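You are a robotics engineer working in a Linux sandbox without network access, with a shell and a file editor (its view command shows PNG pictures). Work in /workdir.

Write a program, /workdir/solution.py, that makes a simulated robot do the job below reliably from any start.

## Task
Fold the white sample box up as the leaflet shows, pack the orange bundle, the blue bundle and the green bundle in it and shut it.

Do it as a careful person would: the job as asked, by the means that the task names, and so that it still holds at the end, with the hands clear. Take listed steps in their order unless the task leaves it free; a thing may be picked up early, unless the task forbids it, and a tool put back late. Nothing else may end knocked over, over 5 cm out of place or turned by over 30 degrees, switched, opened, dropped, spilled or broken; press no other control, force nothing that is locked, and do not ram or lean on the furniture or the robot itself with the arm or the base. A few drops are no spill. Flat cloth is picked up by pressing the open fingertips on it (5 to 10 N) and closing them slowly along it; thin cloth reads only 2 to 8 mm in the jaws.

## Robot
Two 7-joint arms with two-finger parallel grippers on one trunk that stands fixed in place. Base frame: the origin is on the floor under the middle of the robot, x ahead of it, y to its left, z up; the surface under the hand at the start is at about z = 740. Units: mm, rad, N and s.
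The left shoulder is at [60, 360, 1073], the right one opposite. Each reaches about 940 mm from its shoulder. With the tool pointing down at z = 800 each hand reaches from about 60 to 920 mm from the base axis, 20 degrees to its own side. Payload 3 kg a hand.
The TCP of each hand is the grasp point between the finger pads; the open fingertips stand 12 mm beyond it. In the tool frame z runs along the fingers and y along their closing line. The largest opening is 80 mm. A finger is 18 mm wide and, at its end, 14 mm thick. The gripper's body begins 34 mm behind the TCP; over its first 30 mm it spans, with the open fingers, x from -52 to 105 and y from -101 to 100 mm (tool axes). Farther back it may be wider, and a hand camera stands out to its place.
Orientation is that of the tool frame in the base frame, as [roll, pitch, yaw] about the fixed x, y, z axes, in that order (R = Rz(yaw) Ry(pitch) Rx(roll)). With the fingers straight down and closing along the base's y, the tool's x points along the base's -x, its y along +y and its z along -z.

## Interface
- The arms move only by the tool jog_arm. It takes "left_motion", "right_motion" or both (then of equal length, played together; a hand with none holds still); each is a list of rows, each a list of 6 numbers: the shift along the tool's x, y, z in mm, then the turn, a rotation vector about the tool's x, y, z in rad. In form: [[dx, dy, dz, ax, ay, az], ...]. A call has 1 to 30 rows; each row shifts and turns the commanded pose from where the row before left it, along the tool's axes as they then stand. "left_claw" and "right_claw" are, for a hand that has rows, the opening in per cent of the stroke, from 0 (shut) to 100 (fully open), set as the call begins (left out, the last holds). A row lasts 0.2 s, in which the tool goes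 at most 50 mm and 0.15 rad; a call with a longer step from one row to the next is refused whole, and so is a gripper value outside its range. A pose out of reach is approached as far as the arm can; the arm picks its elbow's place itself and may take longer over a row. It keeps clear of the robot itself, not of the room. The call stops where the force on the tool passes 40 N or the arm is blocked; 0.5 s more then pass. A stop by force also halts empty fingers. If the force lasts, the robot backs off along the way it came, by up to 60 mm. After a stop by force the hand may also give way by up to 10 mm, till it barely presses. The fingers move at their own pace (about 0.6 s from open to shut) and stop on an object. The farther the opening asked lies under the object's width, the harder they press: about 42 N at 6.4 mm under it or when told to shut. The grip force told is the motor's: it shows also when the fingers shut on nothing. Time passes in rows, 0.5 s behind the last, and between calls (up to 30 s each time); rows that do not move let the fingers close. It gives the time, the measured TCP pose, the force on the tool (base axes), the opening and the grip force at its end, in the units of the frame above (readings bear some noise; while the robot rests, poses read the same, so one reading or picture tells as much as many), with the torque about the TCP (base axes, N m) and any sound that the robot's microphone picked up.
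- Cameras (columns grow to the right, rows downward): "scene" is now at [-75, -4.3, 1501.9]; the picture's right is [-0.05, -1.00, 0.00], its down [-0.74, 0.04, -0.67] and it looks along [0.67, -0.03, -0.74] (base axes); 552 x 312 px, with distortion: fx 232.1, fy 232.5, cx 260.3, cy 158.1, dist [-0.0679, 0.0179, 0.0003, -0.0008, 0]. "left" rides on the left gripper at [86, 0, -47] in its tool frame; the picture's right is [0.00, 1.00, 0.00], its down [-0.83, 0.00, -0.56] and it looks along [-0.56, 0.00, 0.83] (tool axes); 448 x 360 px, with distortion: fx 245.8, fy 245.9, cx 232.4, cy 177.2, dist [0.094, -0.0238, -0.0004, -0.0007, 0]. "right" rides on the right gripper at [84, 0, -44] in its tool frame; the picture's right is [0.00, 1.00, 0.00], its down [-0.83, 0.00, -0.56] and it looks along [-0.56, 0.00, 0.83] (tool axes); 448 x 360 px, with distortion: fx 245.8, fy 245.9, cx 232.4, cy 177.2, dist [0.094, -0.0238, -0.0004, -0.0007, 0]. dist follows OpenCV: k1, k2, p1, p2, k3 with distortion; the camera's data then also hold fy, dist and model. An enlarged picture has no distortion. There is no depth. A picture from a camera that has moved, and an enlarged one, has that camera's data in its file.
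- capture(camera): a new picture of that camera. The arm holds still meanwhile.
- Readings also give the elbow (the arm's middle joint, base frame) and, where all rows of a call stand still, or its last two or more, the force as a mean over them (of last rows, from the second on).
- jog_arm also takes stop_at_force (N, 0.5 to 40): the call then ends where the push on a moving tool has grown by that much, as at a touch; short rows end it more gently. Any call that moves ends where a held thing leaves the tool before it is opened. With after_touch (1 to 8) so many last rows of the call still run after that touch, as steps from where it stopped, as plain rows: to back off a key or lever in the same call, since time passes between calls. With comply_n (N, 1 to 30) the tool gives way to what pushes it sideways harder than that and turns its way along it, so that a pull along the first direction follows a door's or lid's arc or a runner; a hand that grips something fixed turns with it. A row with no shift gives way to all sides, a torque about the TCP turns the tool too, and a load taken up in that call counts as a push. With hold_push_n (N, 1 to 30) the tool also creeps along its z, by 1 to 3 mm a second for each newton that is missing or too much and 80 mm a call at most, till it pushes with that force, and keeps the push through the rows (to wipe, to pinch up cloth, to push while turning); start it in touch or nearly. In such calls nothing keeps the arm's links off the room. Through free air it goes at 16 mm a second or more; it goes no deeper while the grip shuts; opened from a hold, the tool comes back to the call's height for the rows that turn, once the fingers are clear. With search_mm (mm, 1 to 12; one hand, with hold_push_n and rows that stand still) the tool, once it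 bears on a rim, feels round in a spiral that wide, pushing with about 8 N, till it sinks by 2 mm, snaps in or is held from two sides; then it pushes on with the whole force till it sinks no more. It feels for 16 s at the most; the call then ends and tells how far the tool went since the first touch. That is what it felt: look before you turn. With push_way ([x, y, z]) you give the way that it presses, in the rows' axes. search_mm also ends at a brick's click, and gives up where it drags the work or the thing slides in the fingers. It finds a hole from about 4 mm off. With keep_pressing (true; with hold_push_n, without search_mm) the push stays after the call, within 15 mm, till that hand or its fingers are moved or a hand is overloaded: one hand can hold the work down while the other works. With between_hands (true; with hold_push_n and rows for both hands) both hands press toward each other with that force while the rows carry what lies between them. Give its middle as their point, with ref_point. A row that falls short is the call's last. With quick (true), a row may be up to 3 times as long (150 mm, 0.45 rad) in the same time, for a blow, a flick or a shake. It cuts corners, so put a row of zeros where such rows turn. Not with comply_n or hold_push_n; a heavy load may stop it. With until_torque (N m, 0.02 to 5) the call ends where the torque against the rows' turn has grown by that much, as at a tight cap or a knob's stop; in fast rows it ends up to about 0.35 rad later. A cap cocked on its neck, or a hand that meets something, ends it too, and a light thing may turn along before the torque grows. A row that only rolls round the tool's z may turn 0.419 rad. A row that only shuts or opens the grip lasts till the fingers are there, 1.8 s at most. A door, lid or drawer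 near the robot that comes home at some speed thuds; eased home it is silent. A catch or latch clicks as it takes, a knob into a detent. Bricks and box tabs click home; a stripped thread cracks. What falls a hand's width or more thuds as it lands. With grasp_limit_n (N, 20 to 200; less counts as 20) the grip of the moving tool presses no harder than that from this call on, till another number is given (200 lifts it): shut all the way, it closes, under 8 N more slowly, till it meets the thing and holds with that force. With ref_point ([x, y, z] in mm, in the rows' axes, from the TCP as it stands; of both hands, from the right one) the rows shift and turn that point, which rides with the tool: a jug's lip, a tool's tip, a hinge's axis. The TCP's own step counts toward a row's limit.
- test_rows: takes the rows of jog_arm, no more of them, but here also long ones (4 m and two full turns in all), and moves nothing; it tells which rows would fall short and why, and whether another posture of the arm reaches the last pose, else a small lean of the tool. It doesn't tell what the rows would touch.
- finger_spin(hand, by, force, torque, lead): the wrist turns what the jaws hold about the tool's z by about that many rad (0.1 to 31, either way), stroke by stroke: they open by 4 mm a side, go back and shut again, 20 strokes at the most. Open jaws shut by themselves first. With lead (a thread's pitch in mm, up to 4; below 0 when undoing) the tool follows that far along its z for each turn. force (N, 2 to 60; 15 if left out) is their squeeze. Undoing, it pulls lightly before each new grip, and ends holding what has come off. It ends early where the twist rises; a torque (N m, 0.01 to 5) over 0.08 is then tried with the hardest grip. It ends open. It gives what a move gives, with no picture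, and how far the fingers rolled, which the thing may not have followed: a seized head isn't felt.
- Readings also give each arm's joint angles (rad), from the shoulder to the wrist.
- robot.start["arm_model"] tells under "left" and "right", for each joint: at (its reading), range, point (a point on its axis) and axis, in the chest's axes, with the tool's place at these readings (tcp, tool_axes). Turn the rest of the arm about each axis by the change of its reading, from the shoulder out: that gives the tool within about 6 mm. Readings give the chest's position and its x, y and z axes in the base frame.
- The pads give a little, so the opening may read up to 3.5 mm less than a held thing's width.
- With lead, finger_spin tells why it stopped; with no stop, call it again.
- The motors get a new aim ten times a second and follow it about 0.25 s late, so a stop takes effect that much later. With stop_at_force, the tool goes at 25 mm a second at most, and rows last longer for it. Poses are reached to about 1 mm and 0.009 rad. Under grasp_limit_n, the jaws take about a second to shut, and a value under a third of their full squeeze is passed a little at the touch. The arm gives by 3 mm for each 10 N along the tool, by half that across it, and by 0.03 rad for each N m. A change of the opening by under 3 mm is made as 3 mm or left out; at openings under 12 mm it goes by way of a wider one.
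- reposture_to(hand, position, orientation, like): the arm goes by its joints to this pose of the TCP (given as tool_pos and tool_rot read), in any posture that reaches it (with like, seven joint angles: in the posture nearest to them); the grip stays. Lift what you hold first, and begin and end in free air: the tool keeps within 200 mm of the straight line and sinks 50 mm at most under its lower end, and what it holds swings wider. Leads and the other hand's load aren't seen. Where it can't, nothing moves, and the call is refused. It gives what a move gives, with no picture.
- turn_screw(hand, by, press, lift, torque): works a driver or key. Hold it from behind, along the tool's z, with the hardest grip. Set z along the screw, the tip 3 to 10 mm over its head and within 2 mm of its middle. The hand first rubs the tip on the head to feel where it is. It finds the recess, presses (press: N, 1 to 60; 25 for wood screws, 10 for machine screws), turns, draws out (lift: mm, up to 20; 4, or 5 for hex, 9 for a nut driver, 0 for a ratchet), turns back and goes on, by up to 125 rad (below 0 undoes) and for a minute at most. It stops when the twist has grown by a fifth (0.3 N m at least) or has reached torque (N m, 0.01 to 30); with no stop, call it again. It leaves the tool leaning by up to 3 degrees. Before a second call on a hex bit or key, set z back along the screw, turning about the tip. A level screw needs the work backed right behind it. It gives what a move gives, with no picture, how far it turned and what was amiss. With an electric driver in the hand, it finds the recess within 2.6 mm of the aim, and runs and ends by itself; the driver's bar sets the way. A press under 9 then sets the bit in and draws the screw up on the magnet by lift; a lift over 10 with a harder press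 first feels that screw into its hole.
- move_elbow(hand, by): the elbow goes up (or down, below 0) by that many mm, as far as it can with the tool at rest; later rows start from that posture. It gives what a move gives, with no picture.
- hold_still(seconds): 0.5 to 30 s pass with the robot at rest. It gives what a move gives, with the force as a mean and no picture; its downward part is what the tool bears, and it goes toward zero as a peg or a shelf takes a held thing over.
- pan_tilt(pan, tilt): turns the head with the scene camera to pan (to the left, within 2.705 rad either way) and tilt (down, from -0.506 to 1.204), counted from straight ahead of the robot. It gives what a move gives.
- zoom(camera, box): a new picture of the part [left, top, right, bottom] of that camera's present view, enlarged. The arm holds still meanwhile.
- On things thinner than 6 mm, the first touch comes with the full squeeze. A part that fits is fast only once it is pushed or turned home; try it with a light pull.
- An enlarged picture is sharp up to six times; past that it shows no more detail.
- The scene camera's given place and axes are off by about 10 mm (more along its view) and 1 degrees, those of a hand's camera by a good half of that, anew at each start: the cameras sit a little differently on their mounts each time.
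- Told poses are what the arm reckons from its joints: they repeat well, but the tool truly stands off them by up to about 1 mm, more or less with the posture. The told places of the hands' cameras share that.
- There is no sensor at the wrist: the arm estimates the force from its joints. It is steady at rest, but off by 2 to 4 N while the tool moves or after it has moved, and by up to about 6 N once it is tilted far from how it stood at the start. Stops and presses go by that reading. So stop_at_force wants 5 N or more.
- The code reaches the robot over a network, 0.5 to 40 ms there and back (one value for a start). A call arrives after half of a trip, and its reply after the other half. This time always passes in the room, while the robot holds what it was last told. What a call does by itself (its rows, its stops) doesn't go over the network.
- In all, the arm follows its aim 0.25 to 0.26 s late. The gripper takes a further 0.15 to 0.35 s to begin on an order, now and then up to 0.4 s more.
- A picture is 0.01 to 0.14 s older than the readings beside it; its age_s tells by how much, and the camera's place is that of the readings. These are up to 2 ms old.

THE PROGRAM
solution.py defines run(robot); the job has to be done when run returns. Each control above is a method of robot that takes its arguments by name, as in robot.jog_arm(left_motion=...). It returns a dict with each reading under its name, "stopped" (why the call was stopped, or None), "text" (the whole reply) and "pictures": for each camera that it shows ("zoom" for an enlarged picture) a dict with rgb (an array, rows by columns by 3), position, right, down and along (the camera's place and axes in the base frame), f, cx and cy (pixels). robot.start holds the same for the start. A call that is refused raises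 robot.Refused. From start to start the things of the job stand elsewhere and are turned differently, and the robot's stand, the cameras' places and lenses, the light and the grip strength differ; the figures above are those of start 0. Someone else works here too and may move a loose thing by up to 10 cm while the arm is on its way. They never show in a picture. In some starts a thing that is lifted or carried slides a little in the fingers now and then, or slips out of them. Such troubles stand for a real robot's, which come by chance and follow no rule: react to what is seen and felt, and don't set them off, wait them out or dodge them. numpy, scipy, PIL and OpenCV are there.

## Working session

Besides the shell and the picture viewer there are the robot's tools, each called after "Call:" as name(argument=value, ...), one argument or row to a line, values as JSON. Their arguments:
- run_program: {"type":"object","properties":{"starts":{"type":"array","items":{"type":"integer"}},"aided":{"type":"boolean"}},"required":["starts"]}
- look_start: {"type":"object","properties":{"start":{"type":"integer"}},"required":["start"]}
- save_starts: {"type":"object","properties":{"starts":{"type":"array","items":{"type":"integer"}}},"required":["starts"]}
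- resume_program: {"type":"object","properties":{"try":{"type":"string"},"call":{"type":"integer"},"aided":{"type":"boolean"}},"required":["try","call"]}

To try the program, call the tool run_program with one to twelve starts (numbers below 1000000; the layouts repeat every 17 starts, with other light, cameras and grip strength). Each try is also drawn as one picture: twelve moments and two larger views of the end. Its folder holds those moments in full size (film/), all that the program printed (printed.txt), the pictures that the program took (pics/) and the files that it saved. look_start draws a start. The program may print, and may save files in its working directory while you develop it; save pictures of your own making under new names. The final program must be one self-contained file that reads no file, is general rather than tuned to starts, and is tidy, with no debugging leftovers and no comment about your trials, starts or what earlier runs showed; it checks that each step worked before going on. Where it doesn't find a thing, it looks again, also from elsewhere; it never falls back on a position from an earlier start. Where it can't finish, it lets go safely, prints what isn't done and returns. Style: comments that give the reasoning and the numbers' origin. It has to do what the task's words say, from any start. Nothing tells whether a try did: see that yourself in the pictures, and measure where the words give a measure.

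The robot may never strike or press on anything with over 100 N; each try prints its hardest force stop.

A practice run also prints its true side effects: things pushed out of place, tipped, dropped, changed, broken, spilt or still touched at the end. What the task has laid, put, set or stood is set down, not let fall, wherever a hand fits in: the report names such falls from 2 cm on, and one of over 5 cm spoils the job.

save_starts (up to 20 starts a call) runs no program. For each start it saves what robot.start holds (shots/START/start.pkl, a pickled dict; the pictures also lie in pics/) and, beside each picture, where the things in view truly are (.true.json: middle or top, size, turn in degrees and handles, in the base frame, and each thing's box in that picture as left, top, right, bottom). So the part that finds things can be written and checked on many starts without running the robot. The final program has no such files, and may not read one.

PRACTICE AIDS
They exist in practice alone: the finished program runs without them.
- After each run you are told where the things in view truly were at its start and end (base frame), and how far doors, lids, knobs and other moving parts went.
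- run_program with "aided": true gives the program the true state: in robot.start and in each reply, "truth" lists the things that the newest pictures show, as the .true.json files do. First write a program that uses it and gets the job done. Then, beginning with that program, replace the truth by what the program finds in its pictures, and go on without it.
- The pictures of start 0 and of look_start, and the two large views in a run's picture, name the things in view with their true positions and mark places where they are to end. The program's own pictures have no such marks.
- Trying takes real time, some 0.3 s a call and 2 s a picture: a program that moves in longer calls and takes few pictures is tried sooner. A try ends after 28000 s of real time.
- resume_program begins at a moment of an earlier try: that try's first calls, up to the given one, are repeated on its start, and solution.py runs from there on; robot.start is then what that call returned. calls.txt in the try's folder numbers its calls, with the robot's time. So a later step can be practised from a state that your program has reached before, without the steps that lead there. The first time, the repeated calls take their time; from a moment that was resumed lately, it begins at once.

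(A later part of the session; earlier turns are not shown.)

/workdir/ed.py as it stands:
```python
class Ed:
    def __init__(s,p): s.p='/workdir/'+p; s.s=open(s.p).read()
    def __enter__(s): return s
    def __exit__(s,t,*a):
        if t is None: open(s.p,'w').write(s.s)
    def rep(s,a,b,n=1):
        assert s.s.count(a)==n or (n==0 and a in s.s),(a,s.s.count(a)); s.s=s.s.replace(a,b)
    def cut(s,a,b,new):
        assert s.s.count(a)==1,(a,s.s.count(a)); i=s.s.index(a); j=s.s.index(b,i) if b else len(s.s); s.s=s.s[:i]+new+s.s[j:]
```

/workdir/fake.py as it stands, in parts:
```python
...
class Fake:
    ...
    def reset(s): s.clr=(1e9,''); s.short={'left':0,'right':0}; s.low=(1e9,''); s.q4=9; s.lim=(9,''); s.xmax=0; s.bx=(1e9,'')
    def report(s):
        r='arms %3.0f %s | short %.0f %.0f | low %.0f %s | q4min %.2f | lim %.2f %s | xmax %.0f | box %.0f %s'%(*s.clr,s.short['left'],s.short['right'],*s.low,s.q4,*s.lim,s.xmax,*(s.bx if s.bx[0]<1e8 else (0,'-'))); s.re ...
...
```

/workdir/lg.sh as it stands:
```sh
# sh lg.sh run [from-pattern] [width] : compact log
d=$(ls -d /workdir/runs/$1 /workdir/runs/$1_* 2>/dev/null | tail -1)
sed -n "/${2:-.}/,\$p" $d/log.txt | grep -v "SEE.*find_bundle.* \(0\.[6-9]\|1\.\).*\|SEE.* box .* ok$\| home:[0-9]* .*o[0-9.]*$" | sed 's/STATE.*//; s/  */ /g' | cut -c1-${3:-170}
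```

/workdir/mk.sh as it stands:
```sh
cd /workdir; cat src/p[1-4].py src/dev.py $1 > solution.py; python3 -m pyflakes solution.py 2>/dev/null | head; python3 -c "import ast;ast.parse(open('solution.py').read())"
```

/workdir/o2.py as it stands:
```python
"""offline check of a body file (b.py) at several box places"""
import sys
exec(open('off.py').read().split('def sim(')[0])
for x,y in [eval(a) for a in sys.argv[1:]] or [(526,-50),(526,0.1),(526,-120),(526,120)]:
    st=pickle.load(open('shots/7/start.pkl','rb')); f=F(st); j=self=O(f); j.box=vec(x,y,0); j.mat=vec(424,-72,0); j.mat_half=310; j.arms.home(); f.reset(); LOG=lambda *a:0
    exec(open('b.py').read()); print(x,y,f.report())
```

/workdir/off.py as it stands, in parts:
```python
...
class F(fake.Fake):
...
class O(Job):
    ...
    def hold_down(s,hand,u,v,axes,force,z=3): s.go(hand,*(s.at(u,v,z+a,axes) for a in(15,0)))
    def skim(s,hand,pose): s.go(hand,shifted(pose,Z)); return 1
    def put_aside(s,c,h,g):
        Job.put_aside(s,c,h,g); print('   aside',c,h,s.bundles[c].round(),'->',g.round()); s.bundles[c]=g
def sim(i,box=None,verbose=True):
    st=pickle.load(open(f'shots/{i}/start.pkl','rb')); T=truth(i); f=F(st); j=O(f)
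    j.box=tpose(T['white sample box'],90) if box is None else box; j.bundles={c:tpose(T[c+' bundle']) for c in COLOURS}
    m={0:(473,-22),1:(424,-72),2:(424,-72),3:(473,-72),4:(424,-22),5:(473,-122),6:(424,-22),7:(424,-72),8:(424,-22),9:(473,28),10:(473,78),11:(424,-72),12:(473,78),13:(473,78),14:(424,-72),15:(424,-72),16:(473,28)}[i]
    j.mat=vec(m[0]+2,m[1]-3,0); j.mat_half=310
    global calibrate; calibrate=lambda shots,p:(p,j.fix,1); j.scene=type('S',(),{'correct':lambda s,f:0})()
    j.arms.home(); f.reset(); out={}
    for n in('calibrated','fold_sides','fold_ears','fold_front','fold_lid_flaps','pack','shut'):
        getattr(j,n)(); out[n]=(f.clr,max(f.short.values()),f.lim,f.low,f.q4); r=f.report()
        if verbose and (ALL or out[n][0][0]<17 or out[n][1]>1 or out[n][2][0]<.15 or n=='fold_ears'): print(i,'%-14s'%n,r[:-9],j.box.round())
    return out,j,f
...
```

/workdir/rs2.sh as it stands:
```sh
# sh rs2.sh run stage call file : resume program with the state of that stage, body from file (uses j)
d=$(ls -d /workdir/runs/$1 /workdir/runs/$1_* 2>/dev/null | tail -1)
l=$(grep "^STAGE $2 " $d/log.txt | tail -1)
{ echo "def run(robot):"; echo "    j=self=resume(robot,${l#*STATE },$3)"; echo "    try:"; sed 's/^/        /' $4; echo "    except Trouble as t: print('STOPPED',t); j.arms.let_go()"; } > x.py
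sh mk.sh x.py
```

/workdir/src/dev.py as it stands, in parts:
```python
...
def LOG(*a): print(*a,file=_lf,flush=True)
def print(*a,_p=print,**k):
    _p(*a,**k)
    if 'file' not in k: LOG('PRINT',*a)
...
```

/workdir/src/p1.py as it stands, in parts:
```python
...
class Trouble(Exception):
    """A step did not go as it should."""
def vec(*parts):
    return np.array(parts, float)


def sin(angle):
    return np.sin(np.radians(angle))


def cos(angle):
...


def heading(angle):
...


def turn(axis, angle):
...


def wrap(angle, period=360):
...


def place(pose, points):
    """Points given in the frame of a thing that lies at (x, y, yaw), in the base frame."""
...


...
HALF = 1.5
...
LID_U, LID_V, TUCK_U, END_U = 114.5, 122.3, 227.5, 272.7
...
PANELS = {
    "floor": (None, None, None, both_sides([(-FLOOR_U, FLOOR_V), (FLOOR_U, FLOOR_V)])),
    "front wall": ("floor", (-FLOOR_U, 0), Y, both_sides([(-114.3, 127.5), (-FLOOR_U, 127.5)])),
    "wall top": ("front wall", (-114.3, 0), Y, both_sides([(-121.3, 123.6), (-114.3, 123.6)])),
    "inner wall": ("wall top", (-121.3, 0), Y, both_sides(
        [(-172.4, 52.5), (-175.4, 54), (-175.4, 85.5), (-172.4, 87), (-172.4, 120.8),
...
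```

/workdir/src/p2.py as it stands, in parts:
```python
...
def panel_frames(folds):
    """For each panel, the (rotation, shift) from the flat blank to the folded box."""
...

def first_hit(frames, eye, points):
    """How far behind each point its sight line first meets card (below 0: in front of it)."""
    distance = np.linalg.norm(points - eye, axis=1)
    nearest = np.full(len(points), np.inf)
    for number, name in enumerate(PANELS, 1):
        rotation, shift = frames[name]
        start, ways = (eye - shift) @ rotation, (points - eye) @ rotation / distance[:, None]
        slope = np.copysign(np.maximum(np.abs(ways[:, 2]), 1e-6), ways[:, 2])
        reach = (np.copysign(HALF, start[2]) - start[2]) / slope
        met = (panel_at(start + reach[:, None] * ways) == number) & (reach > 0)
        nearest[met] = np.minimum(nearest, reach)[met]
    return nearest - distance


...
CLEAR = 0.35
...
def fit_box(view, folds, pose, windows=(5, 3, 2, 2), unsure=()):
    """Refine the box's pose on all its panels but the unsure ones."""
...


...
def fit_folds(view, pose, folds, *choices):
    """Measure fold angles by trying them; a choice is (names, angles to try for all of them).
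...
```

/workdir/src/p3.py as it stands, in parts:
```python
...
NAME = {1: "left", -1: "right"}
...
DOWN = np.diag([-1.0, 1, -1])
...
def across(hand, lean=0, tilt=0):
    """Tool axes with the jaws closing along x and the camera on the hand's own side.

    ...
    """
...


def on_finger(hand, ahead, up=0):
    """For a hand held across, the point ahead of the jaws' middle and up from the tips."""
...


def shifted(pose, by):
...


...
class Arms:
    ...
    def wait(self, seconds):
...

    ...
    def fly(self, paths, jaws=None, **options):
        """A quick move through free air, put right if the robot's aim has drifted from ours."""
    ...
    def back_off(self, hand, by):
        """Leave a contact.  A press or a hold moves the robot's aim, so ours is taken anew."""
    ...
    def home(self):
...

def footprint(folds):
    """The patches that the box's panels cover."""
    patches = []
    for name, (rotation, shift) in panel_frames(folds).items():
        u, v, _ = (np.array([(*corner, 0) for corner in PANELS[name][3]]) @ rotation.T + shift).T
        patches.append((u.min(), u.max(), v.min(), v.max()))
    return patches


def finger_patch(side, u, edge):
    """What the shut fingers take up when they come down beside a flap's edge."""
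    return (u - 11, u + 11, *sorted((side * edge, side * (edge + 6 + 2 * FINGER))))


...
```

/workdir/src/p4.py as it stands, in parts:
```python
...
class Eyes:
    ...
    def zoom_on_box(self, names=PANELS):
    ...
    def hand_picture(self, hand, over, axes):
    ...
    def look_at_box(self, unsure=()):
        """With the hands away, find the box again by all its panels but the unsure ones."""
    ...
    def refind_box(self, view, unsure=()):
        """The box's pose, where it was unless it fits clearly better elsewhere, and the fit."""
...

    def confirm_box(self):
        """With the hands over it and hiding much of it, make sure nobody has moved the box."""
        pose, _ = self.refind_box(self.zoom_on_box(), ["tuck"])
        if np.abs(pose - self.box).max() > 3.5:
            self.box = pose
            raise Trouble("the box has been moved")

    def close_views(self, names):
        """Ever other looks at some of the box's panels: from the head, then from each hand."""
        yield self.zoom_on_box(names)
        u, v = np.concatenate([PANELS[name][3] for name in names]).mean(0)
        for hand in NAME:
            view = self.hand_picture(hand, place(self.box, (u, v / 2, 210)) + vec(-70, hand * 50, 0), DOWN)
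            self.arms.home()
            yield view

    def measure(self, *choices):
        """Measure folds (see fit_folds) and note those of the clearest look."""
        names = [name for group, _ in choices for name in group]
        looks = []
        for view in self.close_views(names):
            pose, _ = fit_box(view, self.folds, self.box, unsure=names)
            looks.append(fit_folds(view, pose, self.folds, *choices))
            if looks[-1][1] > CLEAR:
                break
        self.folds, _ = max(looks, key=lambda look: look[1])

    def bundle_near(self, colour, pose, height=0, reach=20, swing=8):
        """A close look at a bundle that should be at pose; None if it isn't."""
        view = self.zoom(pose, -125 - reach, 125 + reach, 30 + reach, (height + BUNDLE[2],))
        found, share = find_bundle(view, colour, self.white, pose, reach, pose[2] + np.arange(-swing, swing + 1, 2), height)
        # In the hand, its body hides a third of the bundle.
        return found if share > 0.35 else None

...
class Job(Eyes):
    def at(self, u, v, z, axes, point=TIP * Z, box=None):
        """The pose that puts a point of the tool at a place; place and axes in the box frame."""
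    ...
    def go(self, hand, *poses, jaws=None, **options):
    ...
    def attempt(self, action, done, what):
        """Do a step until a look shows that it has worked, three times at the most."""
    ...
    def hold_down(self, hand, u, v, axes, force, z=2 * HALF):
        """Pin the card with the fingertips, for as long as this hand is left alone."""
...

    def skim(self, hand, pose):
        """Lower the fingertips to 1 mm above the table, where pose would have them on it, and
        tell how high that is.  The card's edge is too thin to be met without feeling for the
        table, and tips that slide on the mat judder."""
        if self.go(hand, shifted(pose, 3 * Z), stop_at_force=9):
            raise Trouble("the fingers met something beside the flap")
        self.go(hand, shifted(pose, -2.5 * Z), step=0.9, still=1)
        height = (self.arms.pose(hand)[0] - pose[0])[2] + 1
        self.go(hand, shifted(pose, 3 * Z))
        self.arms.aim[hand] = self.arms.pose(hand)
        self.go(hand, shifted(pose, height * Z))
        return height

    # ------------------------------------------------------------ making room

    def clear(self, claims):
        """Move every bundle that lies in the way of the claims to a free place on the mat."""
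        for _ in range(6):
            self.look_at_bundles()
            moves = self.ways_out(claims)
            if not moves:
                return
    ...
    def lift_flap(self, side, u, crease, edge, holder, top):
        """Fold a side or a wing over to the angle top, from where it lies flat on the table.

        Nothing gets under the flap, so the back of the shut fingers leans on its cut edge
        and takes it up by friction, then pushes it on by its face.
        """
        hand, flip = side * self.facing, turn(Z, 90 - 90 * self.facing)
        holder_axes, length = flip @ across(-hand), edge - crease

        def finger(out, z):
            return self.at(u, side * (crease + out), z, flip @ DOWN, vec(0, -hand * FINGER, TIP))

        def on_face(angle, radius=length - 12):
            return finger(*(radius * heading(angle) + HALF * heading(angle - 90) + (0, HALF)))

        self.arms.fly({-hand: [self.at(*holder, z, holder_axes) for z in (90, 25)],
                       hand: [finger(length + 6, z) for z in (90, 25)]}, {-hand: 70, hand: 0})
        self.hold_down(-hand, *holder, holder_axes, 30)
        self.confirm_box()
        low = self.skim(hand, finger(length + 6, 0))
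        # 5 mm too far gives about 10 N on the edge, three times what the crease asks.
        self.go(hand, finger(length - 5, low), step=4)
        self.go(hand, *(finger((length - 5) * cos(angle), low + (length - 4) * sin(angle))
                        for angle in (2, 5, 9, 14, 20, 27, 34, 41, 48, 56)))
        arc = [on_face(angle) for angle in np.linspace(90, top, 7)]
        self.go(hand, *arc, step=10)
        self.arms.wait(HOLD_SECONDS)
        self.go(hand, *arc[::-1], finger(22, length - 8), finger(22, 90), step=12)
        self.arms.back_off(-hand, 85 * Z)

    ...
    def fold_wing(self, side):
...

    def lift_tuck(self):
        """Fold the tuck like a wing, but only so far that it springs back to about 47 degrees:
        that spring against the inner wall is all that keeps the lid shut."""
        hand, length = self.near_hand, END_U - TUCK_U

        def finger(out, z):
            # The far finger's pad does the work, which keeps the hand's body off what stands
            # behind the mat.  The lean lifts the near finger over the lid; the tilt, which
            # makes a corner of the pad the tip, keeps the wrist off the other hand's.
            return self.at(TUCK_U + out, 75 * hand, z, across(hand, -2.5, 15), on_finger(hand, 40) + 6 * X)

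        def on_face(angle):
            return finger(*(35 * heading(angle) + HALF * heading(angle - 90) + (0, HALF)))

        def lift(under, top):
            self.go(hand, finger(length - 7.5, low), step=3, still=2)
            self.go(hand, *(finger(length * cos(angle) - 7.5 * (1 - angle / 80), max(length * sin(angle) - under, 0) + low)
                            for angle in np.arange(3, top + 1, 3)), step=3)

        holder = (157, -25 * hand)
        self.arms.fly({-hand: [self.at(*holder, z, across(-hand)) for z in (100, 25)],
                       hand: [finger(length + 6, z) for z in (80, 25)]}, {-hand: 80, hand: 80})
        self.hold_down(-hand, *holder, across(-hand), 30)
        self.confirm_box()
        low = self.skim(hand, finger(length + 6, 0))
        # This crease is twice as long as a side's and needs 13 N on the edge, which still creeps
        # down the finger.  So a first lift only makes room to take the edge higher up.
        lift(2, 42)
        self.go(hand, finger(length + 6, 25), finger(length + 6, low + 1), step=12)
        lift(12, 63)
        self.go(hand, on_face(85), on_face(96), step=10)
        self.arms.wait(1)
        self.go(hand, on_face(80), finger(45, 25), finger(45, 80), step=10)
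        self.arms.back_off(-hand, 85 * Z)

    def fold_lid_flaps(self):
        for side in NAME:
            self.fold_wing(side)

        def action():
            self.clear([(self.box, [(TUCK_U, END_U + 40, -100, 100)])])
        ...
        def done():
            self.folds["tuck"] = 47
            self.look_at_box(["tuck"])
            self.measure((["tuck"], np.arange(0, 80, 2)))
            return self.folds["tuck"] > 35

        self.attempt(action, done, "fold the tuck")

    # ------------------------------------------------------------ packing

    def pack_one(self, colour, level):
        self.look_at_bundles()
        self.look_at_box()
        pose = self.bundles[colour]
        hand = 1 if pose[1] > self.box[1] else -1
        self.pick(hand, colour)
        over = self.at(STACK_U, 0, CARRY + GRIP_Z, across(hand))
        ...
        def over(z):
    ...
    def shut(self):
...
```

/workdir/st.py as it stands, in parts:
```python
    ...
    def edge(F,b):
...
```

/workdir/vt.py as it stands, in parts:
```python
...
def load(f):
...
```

Call:
resume_program(
  try="050_start7",
  call=291,
  aided=true,
)

```text
start 7: the program ran to its end; ended at 494 s after 14 calls; force stops 0; side effects: sample box lid is still touched; picture: runs/052_start7/film.png
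truly, at the start (base frame, mm): white sample box middle [555.0, -131.0, 741.0], turned -82.0 degrees; orange bundle middle [649.0, 108.0, 748.0], turned -4.0 degrees; white sample box inside top [556.0, -131.0, 743.0], turned -82.0 degrees; blue bundle middle [706.0, -346.0, 748.0], turned -6.0 degrees; green bundle middle [559.0, 197.0, 748.0], turned -5.0 degrees; black thumb nut middle [600.0, 308.0, 747.0], turned -90.0 degrees; black thumb nut middle [670.0, 308.0, 747.0], turned -90.0 degrees; white sample box right side middle [577.0, -282.0, 741.0], turned to 0.0 degrees (shut 90.0, open 0.0); white sample box right back ear middle [663.0, -270.0, 741.0], turned to 0.0 degrees (shut 90.0, open 0.0); clamp bar middle [670.0, 365.0, 744.0], turned 0.0 degrees; wire staple middle [595.0, -455.0, 757.0], turned -90.0 degrees; wire staple middle [640.0, -455.0, 757.0], turned -90.0 degrees; wire staple middle [550.0, -455.0, 757.0], turned -90.0 degrees; white sample box left back ear middle [619.0, 33.0, 741.0], turned to 0.0 degrees (shut 90.0, open 0.0); black thumb nut middle [740.0, 308.0, 747.0], turned -90.0 degrees; white sample box right front ear middle [490.0, -295.0, 741.0], turned to -0.0 degrees (shut 90.0, open 0.0)
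truly, at the end (base frame, mm): white sample box middle [528.0, -49.0, 742.0], turned -90.0 degrees; orange bundle middle [527.0, 111.0, 748.0], turned 0.0 degrees; white sample box inside top [530.0, -49.0, 743.0], turned -90.0 degrees; blue bundle middle [706.0, -346.0, 748.0], turned -6.0 degrees; green bundle middle [559.0, 197.0, 748.0], turned -5.0 degrees; white sample box lid flap middle [778.0, -51.0, 741.0], turned to 0.0 degrees (shut 90.0, open 0.0); white sample box lid middle [699.0, -50.0, 741.0], turned to 0.0 degrees (shut 90.0, open 0.0); white sample box right lid wing middle [702.0, -170.0, 761.0], turned to 98.6 degrees (shut 90.0, open 0.0); white sample box back wall middle [616.0, -50.0, 742.0], turned to -0.1 degrees (shut 90.0, open 0.0); white sample box left lid wing middle [703.0, 69.0, 761.0], turned to 97.0 degrees (shut 90.0, open 0.0); white sample box right back ear middle [588.0, -147.0, 768.0], turned to 85.8 degrees (shut 90.0, open 0.0); white sample box left back ear middle [589.0, 47.0, 768.0], turned to 85.8 degrees (shut 90.0, open 0.0); box leaflet middle [994.0, -110.0, 873.0], turned -90.0 degrees; white sample box right side middle [527.0, -175.0, 768.0], turned to 90.8 degrees (shut 90.0, open 0.0); scrap tray middle [490.0, 410.0, 752.0], turned -90.0 degrees; white sample box left side middle [529.0, 77.0, 768.0], turned to 90.8 degrees (shut 90.0, open 0.0)
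truly, parts that move: white sample box right side turns from 90 (shut) to 0 (open) degrees: 0 at the start, 0 to 90.8 on the way, 90.8 at the end; white sample box right back ear turns from 90 (shut) to 0 (open) degrees: 0 at the start, 0 to 85.9 on the way, 85.8 at the end; white sample box left back ear turns from 90 (shut) to 0 (open) degrees: 0 at the start, 0 to 85.8 on the way, 85.8 at the end; white sample box right front ear turns from 90 (shut) to 0 (open) degrees: -0 at the start, -0 to -0 on the way, -0 at the end; white sample box lid flap turns from 90 (shut) to 0 (open) degrees: 0.1 at the start, 0 to 0.3 on the way, 0 at the end; white sample box lid turns from 90 (shut) to 0 (open) degrees: 0 at the start, 0 to 0 on the way, 0 at the end; white sample box right lid wing turns from 90 (shut) to 0 (open) degrees: 98.6 at the start, 98.6 to 98.6 on the way, 98.6 at the end; white sample box back wall turns from 90 (shut) to 0 (open) degrees: -0 at the start, -0.1 to -0 on the way, -0.1 at the end
```

```bash
cd /workdir && sh lg.sh 052 "^#29[5-9]" 150
```

```text
#295 t481 ? r F[-2 0 1] d[-0.5 0.4 -0.9] o79.4 TK=0.1 LID=0.0 RW=98.6 BW=-0.0 LW=97.0 RB=85.9 LB=85.8 LS=90.8
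#296 t484 ? r F[-4 -2 14] d[-0. 0.2 7.3] o80.1
#297 t485 ? r F[ 3 1 14] d[2. 0.1 7.6] o72.1 box=(528,-49,0,0)
#298 t486 ? r F[ 0 -2 13] d[1. 0.3 7. ] o70.0
 lean 2 grip 0.1 torque [-0.1 0.4 0.2]
#299 t487 ? r F[-2 -3 12] d[1. 0.1 6.5] o70.0
 lean 4 grip 0.3 torque [-0.1 0.3 0.1]
#300 t488 ? r F[-1 -3 12] d[0.8 0.2 6.2] o70.0
 lean 6 grip 0.0 torque [-0.1 0.6 0.1]
#301 t489 ? r F[-2 -3 12] d[1.1 0.1 6.2] o69.6
 lean 9 grip 0.0 torque [ 0.1 0.3 -0.1]
#302 t490 ? r F[ 0 -3 10] d[1.1 0.1 6.3] o69.6
 lean 12 grip 0.0 torque [-0.2 0.5 0.1]
#303 t491 ? r F[-1 -3 10] d[1.5 0.2 6.3] o69.6
 lean 15 grip 0.1 torque [0. 0.5 0. ]
#304 t492 ? r F[ 0 -2 11] d[1.1 0.1 6.2] o69.6
 lean 18 grip 0.0 torque [ 0.1 0.4 -0.1]
#305 t492 ? r F[ 0 -2 11] d[1.1 0.1 6.5] o69.3
 lean 21 grip 0.0 torque [-0.1 0.1 -0.1]
#306 t494 ? r F[-1 -2 11] d[1. 0.3 6.5] o69.3
 lean 25 grip 0.1 torque [-0.2 0.4 0. ]
```

```bash
cd /workdir && cat > o3.py <<'E'
import sys
exec(open('off.py').read().split('def sim(')[0])
st=pickle.load(open('shots/7/start.pkl','rb'))
for hu,hv,ht,lv,lt in [(157,-25,0,75,15),(122,0,18,60,0),(122,0,18,45,0),(122,-10,15,50,0),(130,-10,20,40,0),(140,-10,20,40,0),(122,0,22,30,0),(122,-25,0,92,3)]:
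  o=''
  for y in (-.1,-120):
    f=F(st); j=self=O(f); j.box=vec(526,y,0); j.arms.home(); f.reset(); hand=-1
    def finger(out, z): return self.at(TUCK_U + out, lv * hand, z, across(hand, -3, lt), on_finger(hand, 40))
    self.arms.fly({-hand: [self.at(hu,hv*hand, z, across(-hand,0,ht)) for z in (100, 25)], hand: [finger(51, z) for z in (80, 25)]}, {-hand: 80, hand: 80})
    self.go(-hand,self.at(hu,hv*hand,3,across(-hand,0,ht))); self.go(hand,finger(51,0),finger(37,0),finger(30,28)); a=f.report()[:22]
    self.go(hand,finger(15,28),finger(-3,35)); o+=a+' / '+f.report()[:60]+' || '
  print(hu,hv,ht,lv,lt,o)
E
python3 o3.py
```

```text
157 -25 0 75 15 arms  40 black/black | / arms  23 black/black | short 0 0 | low 46 lbody | q4min 1.39 || arms  40 black/black | / arms  23 black/black | short 0 0 | low 46 lbody | q4min 0.96 || 
122 0 18 60 0 arms   9 body/black |  / arms  12 black/body | short 0 0 | low 23 lcam | q4min 1.23 | || arms   9 body/black |  / arms  12 black/body | short 0 0 | low 23 lcam | q4min 1.32 | || 
122 0 18 45 0 arms  -4 body/black |  / arms  -2 black/body | short 0 0 | low 23 lcam | q4min 1.19 | || arms  -4 body/black |  / arms  -2 black/body | short 0 0 | low 23 lcam | q4min 1.32 | || 
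122 -10 15 50 0 arms   6 body/black |  / arms   8 black/body | short 0 0 | low 29 lcam | q4min 1.20 | || arms   6 body/black |  / arms   8 black/body | short 0 0 | low 29 lcam | q4min 1.33 | || 
130 -10 20 40 0 arms  -1 body/black |  / arms   5 black/body | short 0 0 | low 19 lcam | q4min 1.17 | || arms  -1 body/black |  / arms   5 black/body | short 0 0 | low 19 lcam | q4min 1.33 | || 
140 -10 20 40 0 arms  -2 body/black |  / arms   4 black/body | short 0 0 | low 19 lcam | q4min 1.17 | || arms  -2 body/black |  / arms   4 black/body | short 0 0 | low 19 lcam | q4min 1.28 | || 
122 0 22 30 0 arms -11 body/black |  / arms -11 black/body | short 0 0 | low 16 lcam | q4min 1.14 | || arms -11 body/black |  / arms -11 black/body | short 0 0 | low 16 lcam | q4min 1.35 | || 
122 -25 0 92 3 arms  30 l6/bulge | sh / arms  41 nub/black | short 0 0 | low 46 lbody | q4min 1.33 | || arms  21 l6/bulge | sh / arms  36 l6/bulge | short 0 0 | low 46 lbody | q4min 1.19 |  || 
```

```bash
cd /workdir && cat > b.py <<'E'
j.folds.update({('wing',1):96,('wing',-1):96}); j.look_at_box()
hand, length = self.near_hand, END_U - TUCK_U
def finger(out, z, tilt):
    return self.at(TUCK_U + out, 58 * hand, z, across(hand, -3, tilt), on_finger(hand, 40)+(6*X if tilt else 0))
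holder = (124, -10 * hand); ha=across(-hand,0,18)
self.arms.fly({-hand: [self.at(*holder, z, ha) for z in (100, 25)], hand: [finger(length + 6, z, 0) for z in (80, 25)]}, {-hand: 80, hand: 80})
self.hold_down(-hand, *holder, ha, 30, 5)
for tilt,dz,bite in ((0,-1.5,7.5),(0,0,7.5),(15,-1.5,7.5),(0,-1.5,10)):
    LOG('TRIAL',tilt,dz,bite)
    self.go(hand,finger(length + 6, 8,tilt))
    low = self.skim(hand, finger(length + 6, 0,tilt))+dz; LOG('low',low)
    self.go(hand, finger(length + 6, low,tilt))
    self.go(hand, finger(length - bite, low,tilt), step=3, still=2)
    arc=[finger(length * cos(angle) - bite * (1 - angle / 80), max(length * sin(angle) - 2, 0) + low,tilt) for angle in (3,6,9,12,15)]
    self.go(hand,*arc[:3],step=3); self.go(hand,*arc[3:],step=3)
    self.arms.wait(1)
    self.go(hand,finger(length + 6, 12,tilt))
    self.confirm_box() if 0 else None
E
python3 o2.py "(526,-50)"; sh rs2.sh 050_start7 fold_lid_flaps 292 b.py
```

```text
526 -50 arms  15 body/black | short 0 0 | low 25 lcam | q4min 1.08 | lim 0.31 r2 | xmax 880 | box 0 -
```

Call:
resume_program(
  try="050_start7",
  call=291,
  aided=true,
)

```text
start 7: the program ran to its end; ended at 534 s after 49 calls; force stops 0; side effects: sample box back is still touched; sample box lid is still touched; picture: runs/053_start7/film.png
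truly, at the start (base frame, mm): white sample box middle [555.0, -131.0, 741.0], turned -82.0 degrees; orange bundle middle [649.0, 108.0, 748.0], turned -4.0 degrees; white sample box inside top [556.0, -131.0, 743.0], turned -82.0 degrees; blue bundle middle [706.0, -346.0, 748.0], turned -6.0 degrees; green bundle middle [559.0, 197.0, 748.0], turned -5.0 degrees; black thumb nut middle [600.0, 308.0, 747.0], turned -90.0 degrees; black thumb nut middle [670.0, 308.0, 747.0], turned -90.0 degrees; white sample box right side middle [577.0, -282.0, 741.0], turned to 0.0 degrees (shut 90.0, open 0.0); white sample box right back ear middle [663.0, -270.0, 741.0], turned to 0.0 degrees (shut 90.0, open 0.0); clamp bar middle [670.0, 365.0, 744.0], turned 0.0 degrees; wire staple middle [595.0, -455.0, 757.0], turned -90.0 degrees; wire staple middle [640.0, -455.0, 757.0], turned -90.0 degrees; wire staple middle [550.0, -455.0, 757.0], turned -90.0 degrees; white sample box left back ear middle [619.0, 33.0, 741.0], turned to 0.0 degrees (shut 90.0, open 0.0); black thumb nut middle [740.0, 308.0, 747.0], turned -90.0 degrees; white sample box right front ear middle [490.0, -295.0, 741.0], turned to -0.0 degrees (shut 90.0, open 0.0)
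truly, at the end (base frame, mm): white sample box middle [528.0, -49.0, 741.0], turned -91.0 degrees; orange bundle middle [527.0, 111.0, 748.0], turned 0.0 degrees; white sample box inside top [530.0, -49.0, 743.0], turned -91.0 degrees; blue bundle middle [706.0, -346.0, 748.0], turned -6.0 degrees; green bundle middle [559.0, 197.0, 748.0], turned -5.0 degrees; white sample box back wall middle [616.0, -52.0, 741.0], turned to -0.0 degrees (shut 90.0, open 0.0); white sample box lid middle [699.0, -54.0, 741.0], turned to 0.0 degrees (shut 90.0, open 0.0); white sample box lid flap middle [778.0, -56.0, 741.0], turned to 0.0 degrees (shut 90.0, open 0.0); white sample box right lid wing middle [699.0, -173.0, 761.0], turned to 98.6 degrees (shut 90.0, open 0.0); white sample box left back ear middle [591.0, 46.0, 768.0], turned to 85.8 degrees (shut 90.0, open 0.0); white sample box left lid wing middle [705.0, 66.0, 761.0], turned to 97.0 degrees (shut 90.0, open 0.0); white sample box right back ear middle [586.0, -148.0, 768.0], turned to 85.9 degrees (shut 90.0, open 0.0); white sample box left side middle [531.0, 77.0, 768.0], turned to 90.8 degrees (shut 90.0, open 0.0); white sample box inner wall middle [473.0, -48.0, 769.0], turned to 96.3 degrees (shut 90.0, open 0.0); white sample box front wall middle [466.0, -48.0, 768.0], turned to 89.5 degrees (shut 90.0, open 0.0); white sample box wall top middle [469.0, -48.0, 795.0], turned to 82.9 degrees (shut 90.0, open 0.0)
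truly, parts that move: white sample box right side turns from 90 (shut) to 0 (open) degrees: 0 at the start, 0 to 90.8 on the way, 90.8 at the end; white sample box right back ear turns from 90 (shut) to 0 (open) degrees: 0 at the start, 0 to 85.9 on the way, 85.9 at the end; white sample box left back ear turns from 90 (shut) to 0 (open) degrees: 0 at the start, 0 to 85.8 on the way, 85.8 at the end; white sample box right front ear turns from 90 (shut) to 0 (open) degrees: -0 at the start, -0 to -0 on the way, -0 at the end; white sample box back wall turns from 90 (shut) to 0 (open) degrees: -0 at the start, -0 to -0 on the way, -0 at the end; white sample box lid turns from 90 (shut) to 0 (open) degrees: 0 at the start, 0 to 0 on the way, 0 at the end; white sample box lid flap turns from 90 (shut) to 0 (open) degrees: 0.1 at the start, 0 to 14 on the way, 0 at the end; white sample box right lid wing turns from 90 (shut) to 0 (open) degrees: 98.6 at the start, 98.6 to 98.6 on the way, 98.6 at the end
```

```bash
cd /workdir && sh lg.sh 053 "^#29[5-9]" 150 | grep -v "skim:9[01][06]\|skim:912"
```

```text
#295 t481 ? l F[-2 -2 0] d[ 0.5 -0.1 0.1] o80.1 r F[0 0 2] d[-0.4 0. -0.2] o80.1 BW=-0.0 LID=0.0 TK=0.1 RW=98.6 LB=85.8 LW=97.0 RB=85.9 LS=90.8 IW=96.
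#296 t483 hold_down:895 l F[-5 0 10] d[1.2 0.6 4.3] o80.1
#297 t484 hold_down:897 l F[-8 4 29] d[1.4 0.5 4. ] o80.1
TRIAL 0 -1.5 7.5
#298 t485 ? r F[-2 -2 0] d[-0.7 0.3 0.3] o80.1
#300 t488 skim:908 r F[-6 -3 6] d[-0.9 0.1 3.1] o79.4
low 0.12300733322740598
#303 t490 ? r F[-2 -2 0] d[-0.2 0.3 1. ] o80.1
#304 t492 ? r F[14 0 -1] d[ 5.4 -2.2 2.6] o80.1 box=(529,-49,-1,0) TK=2.7
#305 t493 ? r F[15 -1 -2] d[ 4.4 -2.4 1.5] o80.1 TK=8.0
#306 t494 ? r F[14 -1 -3] d[ 4.1 -2.4 0.9] o80.1 TK=12.8
#307 t496 ? hold_still
#308 t497 ? r F[-3 0 0] d[-1. 0.1 0.4] o80.1 box=(529,-50,-1,0) TK=0.0
TRIAL 0 0 7.5
#309 t497 ? r F[-2 0 0] d[-0.2 -0.1 0.8] o80.1
#311 t500 skim:908 r F[-2 -2 6] d[-0.2 0.2 3.2] o79.8
low 1.723007333227315
#314 t502 ? r F[ 0 -1 1] d[ 0.1 -0.1 0. ] o80.1
#315 t504 ? r F[ 2 -2 3] d[ 2. -0.8 2. ] o80.1
#316 t505 ? r F[0 0 0] d[ 0.1 -0.2 -0.4] o80.1
#317 t506 ? r F[0 0 0] d[0.6 0. 0.3] o80.1
#318 t508 ? hold_still
#319 t509 ? r F[-1 0 -1] d[0.3 0.2 0.1] o80.1
TRIAL 15 -1.5 7.5
#320 t510 ? r F[ 0 -1 0] d[ 0.2 -0.2 -0.1] o80.1
#322 t513 skim:908 r F[-5 -1 9] d[-0.2 0.1 3.6] o79.4
low 0.580550992530334
#325 t515 ? r F[-1 1 4] d[ 0.3 -0.5 1.4] o80.1
#326 t517 ? r F[14 2 0] d[ 4.8 -1.5 1.2] o80.1 box=(529,-50,-1,0)
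#327 t518 ? r F[14 1 -1] d[ 4.2 -1.3 0.5] o80.1 TK=5.8
#328 t519 ? r F[14 0 -2] d[ 4.1 -1.3 0.6] o80.1 TK=11.7
#329 t520 ? hold_still
#330 t521 ? r F[-1 1 0] d[-0.7 -0.3 0.2] o80.1 TK=0.0
TRIAL 0 -1.5 10
#331 t522 ? r F[-1 0 -1] d[0.4 0.1 0. ] o80.1
#333 t525 skim:908 r F[-4 -1 7] d[-0.1 -0.2 3.4] o79.8
low 0.4230073332273605
#336 t527 ? r F[-1 -2 1] d[ 0.1 -0.3 1. ] o80.1
#337 t529 ? r F[19 0 -1] d[ 5.7 -1.2 3. ] o80.1 box=(528,-49,-2,0) TK=3.2
#338 t530 ? r F[17 0 -2] d[ 4.8 -1.6 2. ] o80.1 TK=8.4
#339 t531 ? r F[16 1 -2] d[ 4.7 -1.5 1.8] o80.1 TK=14.0
#340 t533 ? hold_still
#341 t534 ? r F[0 0 0] d[-0.1 0.3 1.5] o80.1 box=(528,-49,-1,0) TK=0.0
```

```bash
cd /workdir
grep -h -A1 "skim:904" runs/050*/log.txt | grep -A0 "skim:906" | head -0; for r in runs/050*; do grep "lift_flap" $r/log.txt | awk -F'lift_flap:' '{print $2}' | grep "^10[0-9][0-9]" | sed 's/  */ /g' | awk '{c[$1]++; print}' | grep -v " r F.* l F\| l F.* r F" | head -0; done; grep -n "lift_flap" runs/050_start3/log.txt | head -9 | sed 's/  */ /g' | cut -c1-150
```

```text
33:#37 t49 lift_flap:1042 l F[ 1 -2 0] d[-0.8 -1.4 -1.1] o0.0 r F[ 2 -1 0] d[-1.7 1.5 -0.5] o69.9
34:#38 t50 lift_flap:1042 r F[-1 0 -1] d[0.1 0.2 0.1] o69.9
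42:#46 t60 lift_flap:1048 l F[-1 9 2] d[-0.3 4.3 0. ] o0.0
43:#47 t62 lift_flap:1049 l F[-1 9 7] d[0.2 2.9 2.1] o0.0 box=(588,-117,0,0) LS=54.8
44:#48 t64 lift_flap:1052 l F[-6 14 17] d[-0. 3.7 6.6] o0.0 LS=145.4 LF=-20.7 LB=-20.7
45:#49 t73 lift_flap:1053 hold_still LS=154.8 LF=-58.6 LB=-58.5
46:#50 t76 lift_flap:1054 l F[ 1 0 -1] d[-0.5 -0.4 0.3] o0.0 LS=91.1 LF=-31.0 LB=-30.9
47:#51 t77 lift_flap:1055 r F[-2 2 -2] d[ -1.9 0.3 -11.7] o69.9
97:#93 t123 lift_flap:1042 l F[ 0 0 -1] d[ 0.1 -0.6 0.3] o70.1 r F[-1 0 0] d[-1.3 1.3 -0.8] o0.0
```

```bash
cd /workdir && for r in runs/050*; do echo $r; grep "lift_flap:104[89]" $r/log.txt | sed 's/  */ /g; s/box=[^ ]*//; s/o0.0//' | cut -d' ' -f4- | paste - - | cut -c1-130; done
```

```text
runs/050_start18
l F[ 0 10 4] d[0.7 4.2 0.9] 	l F[-1 8 5] d[0.5 2.5 2.5]  LS=54.5
r F[ -1 -10 1] d[ 0.1 -4.4 0.2] 	r F[-1 -9 6] d[ 0.3 -2.8 1.9]  RS=54.9
l F[-1 12 4] d[1. 4.5 1.4] 	l F[1 9 5] d[1.2 3.4 2.5]  LW=52.4
l F[-1 6 4] d[0.7 2.8 0.1] 	l F[ 0 4 -2] d[ 0.8 0.3 -0.7]   LW=61.1
r F[-3 -9 3] d[ 0.3 -4.9 0.2] 	r F[-2 -7 6] d[ 0.9 -4. 2.1]  RW=52.9
runs/050_start21
l F[-2 11 5] d[-0.1 3.7 0.1] 	l F[-3 10 8] d[0.1 1.9 1.9]   LS=55.2
r F[ -3 -11 4] d[ 0.4 -4.3 0.2] 	r F[ -4 -10 6] d[ 1.1 -3.3 1.8]  RS=53.9
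l F[-2 8 3] d[1.1 4. 0.3] 	l F[0 7 4] d[1.4 2.7 2.7]   LW=53.7
r F[ -2 -11 2] d[-0.1 -4.5 -0.7] 	r F[ 0 -10 5] d[ 1. -3.9 1.9]   RW=53.9
runs/050_start3
l F[-1 9 2] d[-0.3 4.3 0. ] 	l F[-1 9 7] d[0.2 2.9 2.1]   LS=54.8
r F[ -2 -11 1] d[ 0.3 -4.6 0.1] 	r F[ -6 -11 5] d[ 0.4 -3.2 2. ]  RS=55.2
l F[1 8 2] d[ 0.7 4.6 -0.3] 	l F[-1 5 6] d[1.3 3.7 2. ]  LW=54.0
r F[ 0 -10 1] d[ 0.8 -5.2 0.2] 	r F[-3 -6 5] d[ 1.2 -4.2 2.2]   RW=54.1
runs/050_start6
r F[ -2 -12 3] d[-0.4 -5. 0.5] 	r F[-3 -9 8] d[ 0.3 -3.2 2.2]  RS=54.7
l F[-5 11 5] d[0. 4.4 0. ] 	l F[-4 10 7] d[0.2 4.3 0.9]   LS=52.9
l F[1 8 4] d[0.3 4.6 0.4]  	l F[-2 8 5] d[0.4 3.4 2.4]  LW=53.6
r F[ 0 -9 3] d[ 0.3 -5.3 0.5] 	r F[-2 -9 6] d[ 0.9 -3.5 2.7]   RW=53.9
runs/050_start7
l F[-4 9 4] d[-0.4 3.2 0.4] 	l F[-1 7 5] d[0.2 2.3 1.9]  LS=54.3
r F[ -3 -11 3] d[ 0.4 -5.3 0.7] 	r F[-3 -8 7] d[ 0.4 -3.3 2.3]  RS=54.8
l F[-3 9 3] d[ 0.5 3.5 -0.1] 	l F[-2 7 2] d[1. 3.2 1.8]   LW=52.8
r F[ -2 -11 -1] d[ 0.4 -5.3 -0.1] 	r F[-5 -9 6] d[ 0.5 -3.5 2.9]  RW=55.7
runs/050_start8
r F[ -4 -13 1] d[ 0.3 -4.8 -0.1] 	r F[ -3 -10 6] d[ 0.4 -3.1 2.4]  RS=55.8
l F[-3 11 4] d[0.4 3.9 0.3] 	l F[-1 10 5] d[0.8 3.1 1.6]   LS=53.8
l F[-3 10 0] d[0.8 4. 0. ] 	l F[-3 10 5] d[1.5 2.8 2.6]   LW=54.2
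r F[ -2 -10 -2] d[ 0.3 -5.3 0.5] 	r F[ 1 -8 2] d[ 0.7 -4.5 2.2]   RW=53.3
```

```bash
cd /workdir && python3 - <<'E'
from ed import Ed
with Ed('src/p4.py') as e:
    e.cut('    def skim(','    # ------------------------------------------------------------ making room','''    def skim(self, hand, pose, clearance):
        """Lower the fingertips to that far above the table, where pose would have them on it,
        and tell how high that is.  The card's edge is too thin to be met without feeling for
        the table."""
        if self.go(hand, shifted(pose, 3 * Z), stop_at_force=9):
            raise Trouble("the fingers met something beside the flap")
        self.go(hand, shifted(pose, -2.5 * Z), step=0.9, still=1)
        height = (self.arms.pose(hand)[0] - pose[0])[2] + clearance
        self.go(hand, shifted(pose, 3 * Z))
        self.arms.aim[hand] = self.arms.pose(hand)
        self.go(hand, shifted(pose, height * Z))
        return height

''')
    e.rep('''        low = self.skim(hand, finger(length + 6, 0))
        # 5 mm too far''','''        # Tips that slide sideways on the mat judder, so they stay 1 mm above it.
        low = self.skim(hand, finger(length + 6, 0), 1)
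        # 5 mm too far''')
    e.cut('    def lift_tuck(','    # ------------------------------------------------------------ packing','''    def lift_tuck(self):
        """Fold the tuck like a wing, but only so far that it springs back to about 50 degrees:
        that spring against the inner wall is all that keeps the lid shut."""
        hand, length = self.near_hand, END_U - TUCK_U

        def finger(out, z):
            # The far finger's pad does the work, which keeps the hand's body off what stands
            # behind the mat.  The lean lifts the near finger over the lid.
            return self.at(TUCK_U + out, 58 * hand, z, across(hand, -3), on_finger(hand, 40))

        def on_face(angle):
            return finger(*(35 * heading(angle) + HALF * heading(angle - 90) + (0, HALF)))

        def lift(bite, under, top):
            self.go(hand, finger(length - bite, low), step=3, still=2)
            self.go(hand, *(finger(length * cos(angle) - bite * (1 - angle / 80), max(length * sin(angle) - under, 0) + low)
                            for angle in np.arange(3, top + 1, 3)), step=3)

        # Tilted away, the holder can stand nearly in line with the push, so the box doesn't turn.
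        holder, tilted = (118, -12 * hand), across(-hand, 0, 18)
        self.arms.fly({-hand: [self.at(*holder, z, tilted) for z in (100, 25)],
                       hand: [finger(length + 6, z) for z in (80, 25)]}, {-hand: 80, hand: 80})
        self.hold_down(-hand, *holder, tilted, 30, 5)
        self.confirm_box()
        # A push toward the robot bends the arm upward, so the tip has to start on the mat.
        low = self.skim(hand, finger(length + 6, 0), -0.6)
        # This crease is twice as long as a side's; 10 mm too far gives 19 N on its edge.  The
        # first lift makes room to take the edge higher up the pad, where it can't slip off.
        lift(10, 2, 42)
        self.go(hand, finger(length + 6, 25), finger(length + 6, low + 2), step=12)
        lift(7.5, 12, 63)
        self.go(hand, on_face(85), on_face(96), step=10)
        self.arms.wait(1)
        self.go(hand, on_face(80), finger(45, 25), finger(45, 80), step=10)
        self.arms.back_off(-hand, 85 * Z)

    def fold_lid_flaps(self):
        for side in NAME:
            self.fold_wing(side)

        def action():
            self.clear([(self.box, [(TUCK_U, END_U + 40, -100, 100)])])
            self.look_at_box(["tuck"])
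            self.lift_tuck()

        def done():
            self.folds["tuck"] = 50
            self.look_at_box(["tuck"])
            # Round 50 degrees the tuck's edge moves along the line of sight, so the picture
            # only tells that from a tuck that has slipped off early.
            self.measure((["tuck"], [*range(0, 25, 3), 50]))
            return self.folds["tuck"] == 50

        self.attempt(action, done, "fold the tuck")

''')
    e.cut('    def confirm_box(','    def bundle_near(','''    def confirm_box(self):
        """With the hands over it and hiding much of it, make sure nobody has moved the box."""
        pose, _ = self.refind_box(self.zoom_on_box(), ["tuck"])
        moved = np.abs(wrap(pose - self.box) * [1, 1, 2]).max()
        # Such a look is good to 2 mm, and a hand that is already there may be 8 mm out.
        if moved > 2.5:
            self.box = pose
        if moved > 8:
            raise Trouble("the box has been moved")

    def close_views(self, names):
        """Ever other looks at some of the box's panels: from the head, then from each hand."""
        yield self.zoom_on_box([*names, "floor"])
        u, v, _ = np.concatenate([corners(self.folds, name) for name in names]).mean(0)
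        for hand in NAME:
            view = self.hand_picture(hand, place(self.box, (u, v / 2, 240)) + vec(-70, hand * 50, 0), DOWN)
            self.arms.home()
            yield view

    def measure(self, *choices):
        """Measure folds (see fit_folds) and note those of the clearest look."""
        names = [name for group, _ in choices for name in group]
        looks = []
        for view in self.close_views(names):
            for pose in (self.box, fit_box(view, self.folds, self.box, unsure=names)[0]):
                looks.append(fit_folds(view, pose, self.folds, *choices))
            self.folds, clearness = max(looks, key=lambda look: look[1])
            if clearness > CLEAR:
                return

''')
with Ed('src/p2.py') as e:
    e.rep('''def first_hit(''','''def corners(folds, name):
    rotation, shift = panel_frames(folds)[name]
    return np.array([(*corner, 0) for corner in PANELS[name][3]]) @ rotation.T + shift


def first_hit(''')
with Ed('src/p3.py') as e:
    e.cut('def footprint(','def finger_patch(','''def footprint(folds):
    """The patches that the box's panels cover."""
    return [(u.min(), u.max(), v.min(), v.max()) for u, v, _ in (corners(folds, name).T for name in PANELS)]


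''')
E
grep -n "corners" src/p1.py | head -3; sed -i 's/def skim(s,hand,pose)/def skim(s,hand,pose,c)/' off.py
sh lg.sh 050_start18 "STAGE pack" 140 | grep -v "SEE.*box \|home:" | head -32;  sh lg.sh 050_start8 "STAGE pack" 140 | grep -B3 -A3 "STOP"
```

```text
STAGE pack call 349 
#356 t567 pick:962 l F[2 0 2] d[ 1.1 0.8 -1.4] o51.1
#357 t568 pick:963 l F[0 1 0] d[0.9 1.4 2.3] o51.1 STOP stopped in row 1 (left hand): the force on the tool changed by as much as was asked;
PRINT While trying to pack the orange bundle: stopped in row 1 (left hand): the force on the tool changed by as much as was asked; the comma
#358 t570 let_go:619 l F[0 1 2] d[ 0.1 -0.1 0.4] o66.9
#359 t571 let_go:620 l F[0 0 1] d[-0.5 0.5 -1. ] o66.9
#360 t572 let_go:621 l F[0 1 1] d[ 0.3 -1.2 0.7] o66.9
#370 t581 pick:962 l F[0 0 2] d[-0.1 0.1 -0.5] o51.1
#371 t583 pick:963 l F[1 1 1] d[ 0.2 -0.2 2.5] o51.1 STOP stopped in row 1 (left hand): the force on the tool changed by as much as was aske
PRINT While trying to pack the orange bundle: stopped in row 1 (left hand): the force on the tool changed by as much as was asked; the comma
#372 t585 let_go:619 l F[1 0 1] d[0.1 0.9 0. ] o66.9
#373 t586 let_go:620 l F[0 0 1] d[-0.5 -0.3 -0.1] o66.9
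#374 t588 let_go:621 l F[0 2 0] d[ 0.4 -0.5 0. ] o66.9
#385 t597 pick:962 l F[0 0 2] d[ 1. -0. -1.7] o51.1
#386 t598 pick:963 l F[ 0 -1 8] d[ 2.2 -0.5 1.5] o51.1 box=(533,-92,-2,0) LS=90.5
#387 t600 pick:965 l F[1 0 7] d[ 1.9 -0.5 1.6] o43.7 or=(574,110,748,1,0)
#388 t604 pack_one:1276 l F[2 0 0] d[ 1.4 -0.3 -2.5] o43.7 box=(532,-92,-2,0) or=(537,-91,816,-92,1)
#390 t605 pack_one:1284 l F[1 2 0] d[ 2.3 0.1 -2.5] o43.7 or=(538,-92,816,-92,1)
#391 t608 set_down:969 l F[0 0 4] d[ 2.4 0.5 -1.8] o43.7 or=(538,-92,751,-92,1)
#392 t610 set_down:970 l F[0 0 6] d[ 2.5 0.4 -1.7] o53.6 or=(538,-92,751,-92,0)
#393 t611 set_down:971 l F[-1 -1 2] d[-0.1 -0.3 -0.3] o53.6
#402 t619 pick:962 r F[0 1 1] d[-0.1 0.7 -1. ] o50.6 bl=(520,-367,748,180,0)
#403 t621 pick:963 r F[2 0 1] d[ 0. 0.5 11.2] o50.6 bl=(517,-367,748,180,0) STOP stopped in row 1 (right hand): the force on the tool change
PRINT While trying to pack the blue bundle: stopped in row 1 (right hand): the force on the tool changed by as much as was asked; the comman
#404 t623 let_go:619 r F[ 2 0 -1] d[0. 0. 0.] o66.7
#405 t624 let_go:620 r F[ 0 0 -2] d[-0.6 0.3 -0.6] o66.7
#406 t625 let_go:621 r F[0 1 0] d[-0.2 0.5 0.3] o66.7
 SEE bundle_near:835 find_bundle blue [ 575.7 -358.7 179.6] 0.37
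#415 t634 pick:962 r F[-1 1 0] d[-0.1 -0. -1.3] o50.6
#416 t635 pick:963 r F[-1 2 0] d[ 0.4 -0.4 -0.5] o50.6
#417 t637 pick:965 r F[-1 2 0] d[ 0.4 -0.4 -0.5] o43.7 bl=(517,-368,748,180,0)
#418 t640 pack_one:1276 r F[-1 0 -1] d[ 1.8 -0.7 -1.2] o43.7 bl=(537,-93,819,-92,0)
#333 t547 set_down:971 l F[0 0 0] d[-0.1 0.1 -0.5] o52.7
#342 t555 pick:962 r F[ 0 0 -2] d[ 0.2 0.8 -0.6] o51.1
#343 t556 pick:963 r F[ 0 -1 0] d[-0.2 1.2 -0.6] o51.1
#344 t558 pick:965 r F[-2 0 1] d[-0.1 1.6 -0.4] o43.7 bl=(583,-312,748,-5,0) STOP stopped in row 2 (right hand): the force on the tool passe
PRINT While trying to pack the blue bundle: stopped in row 2 (right hand): the force on the tool passed its limit at 40 N (the readings are 
#345 t559 let_go:619 r F[-1 0 -1] d[-0.1 -0.1 0. ] o59.5
#346 t560 let_go:620 r F[-1 0 -3] d[-0.5 0.4 -0.4] o59.5
```

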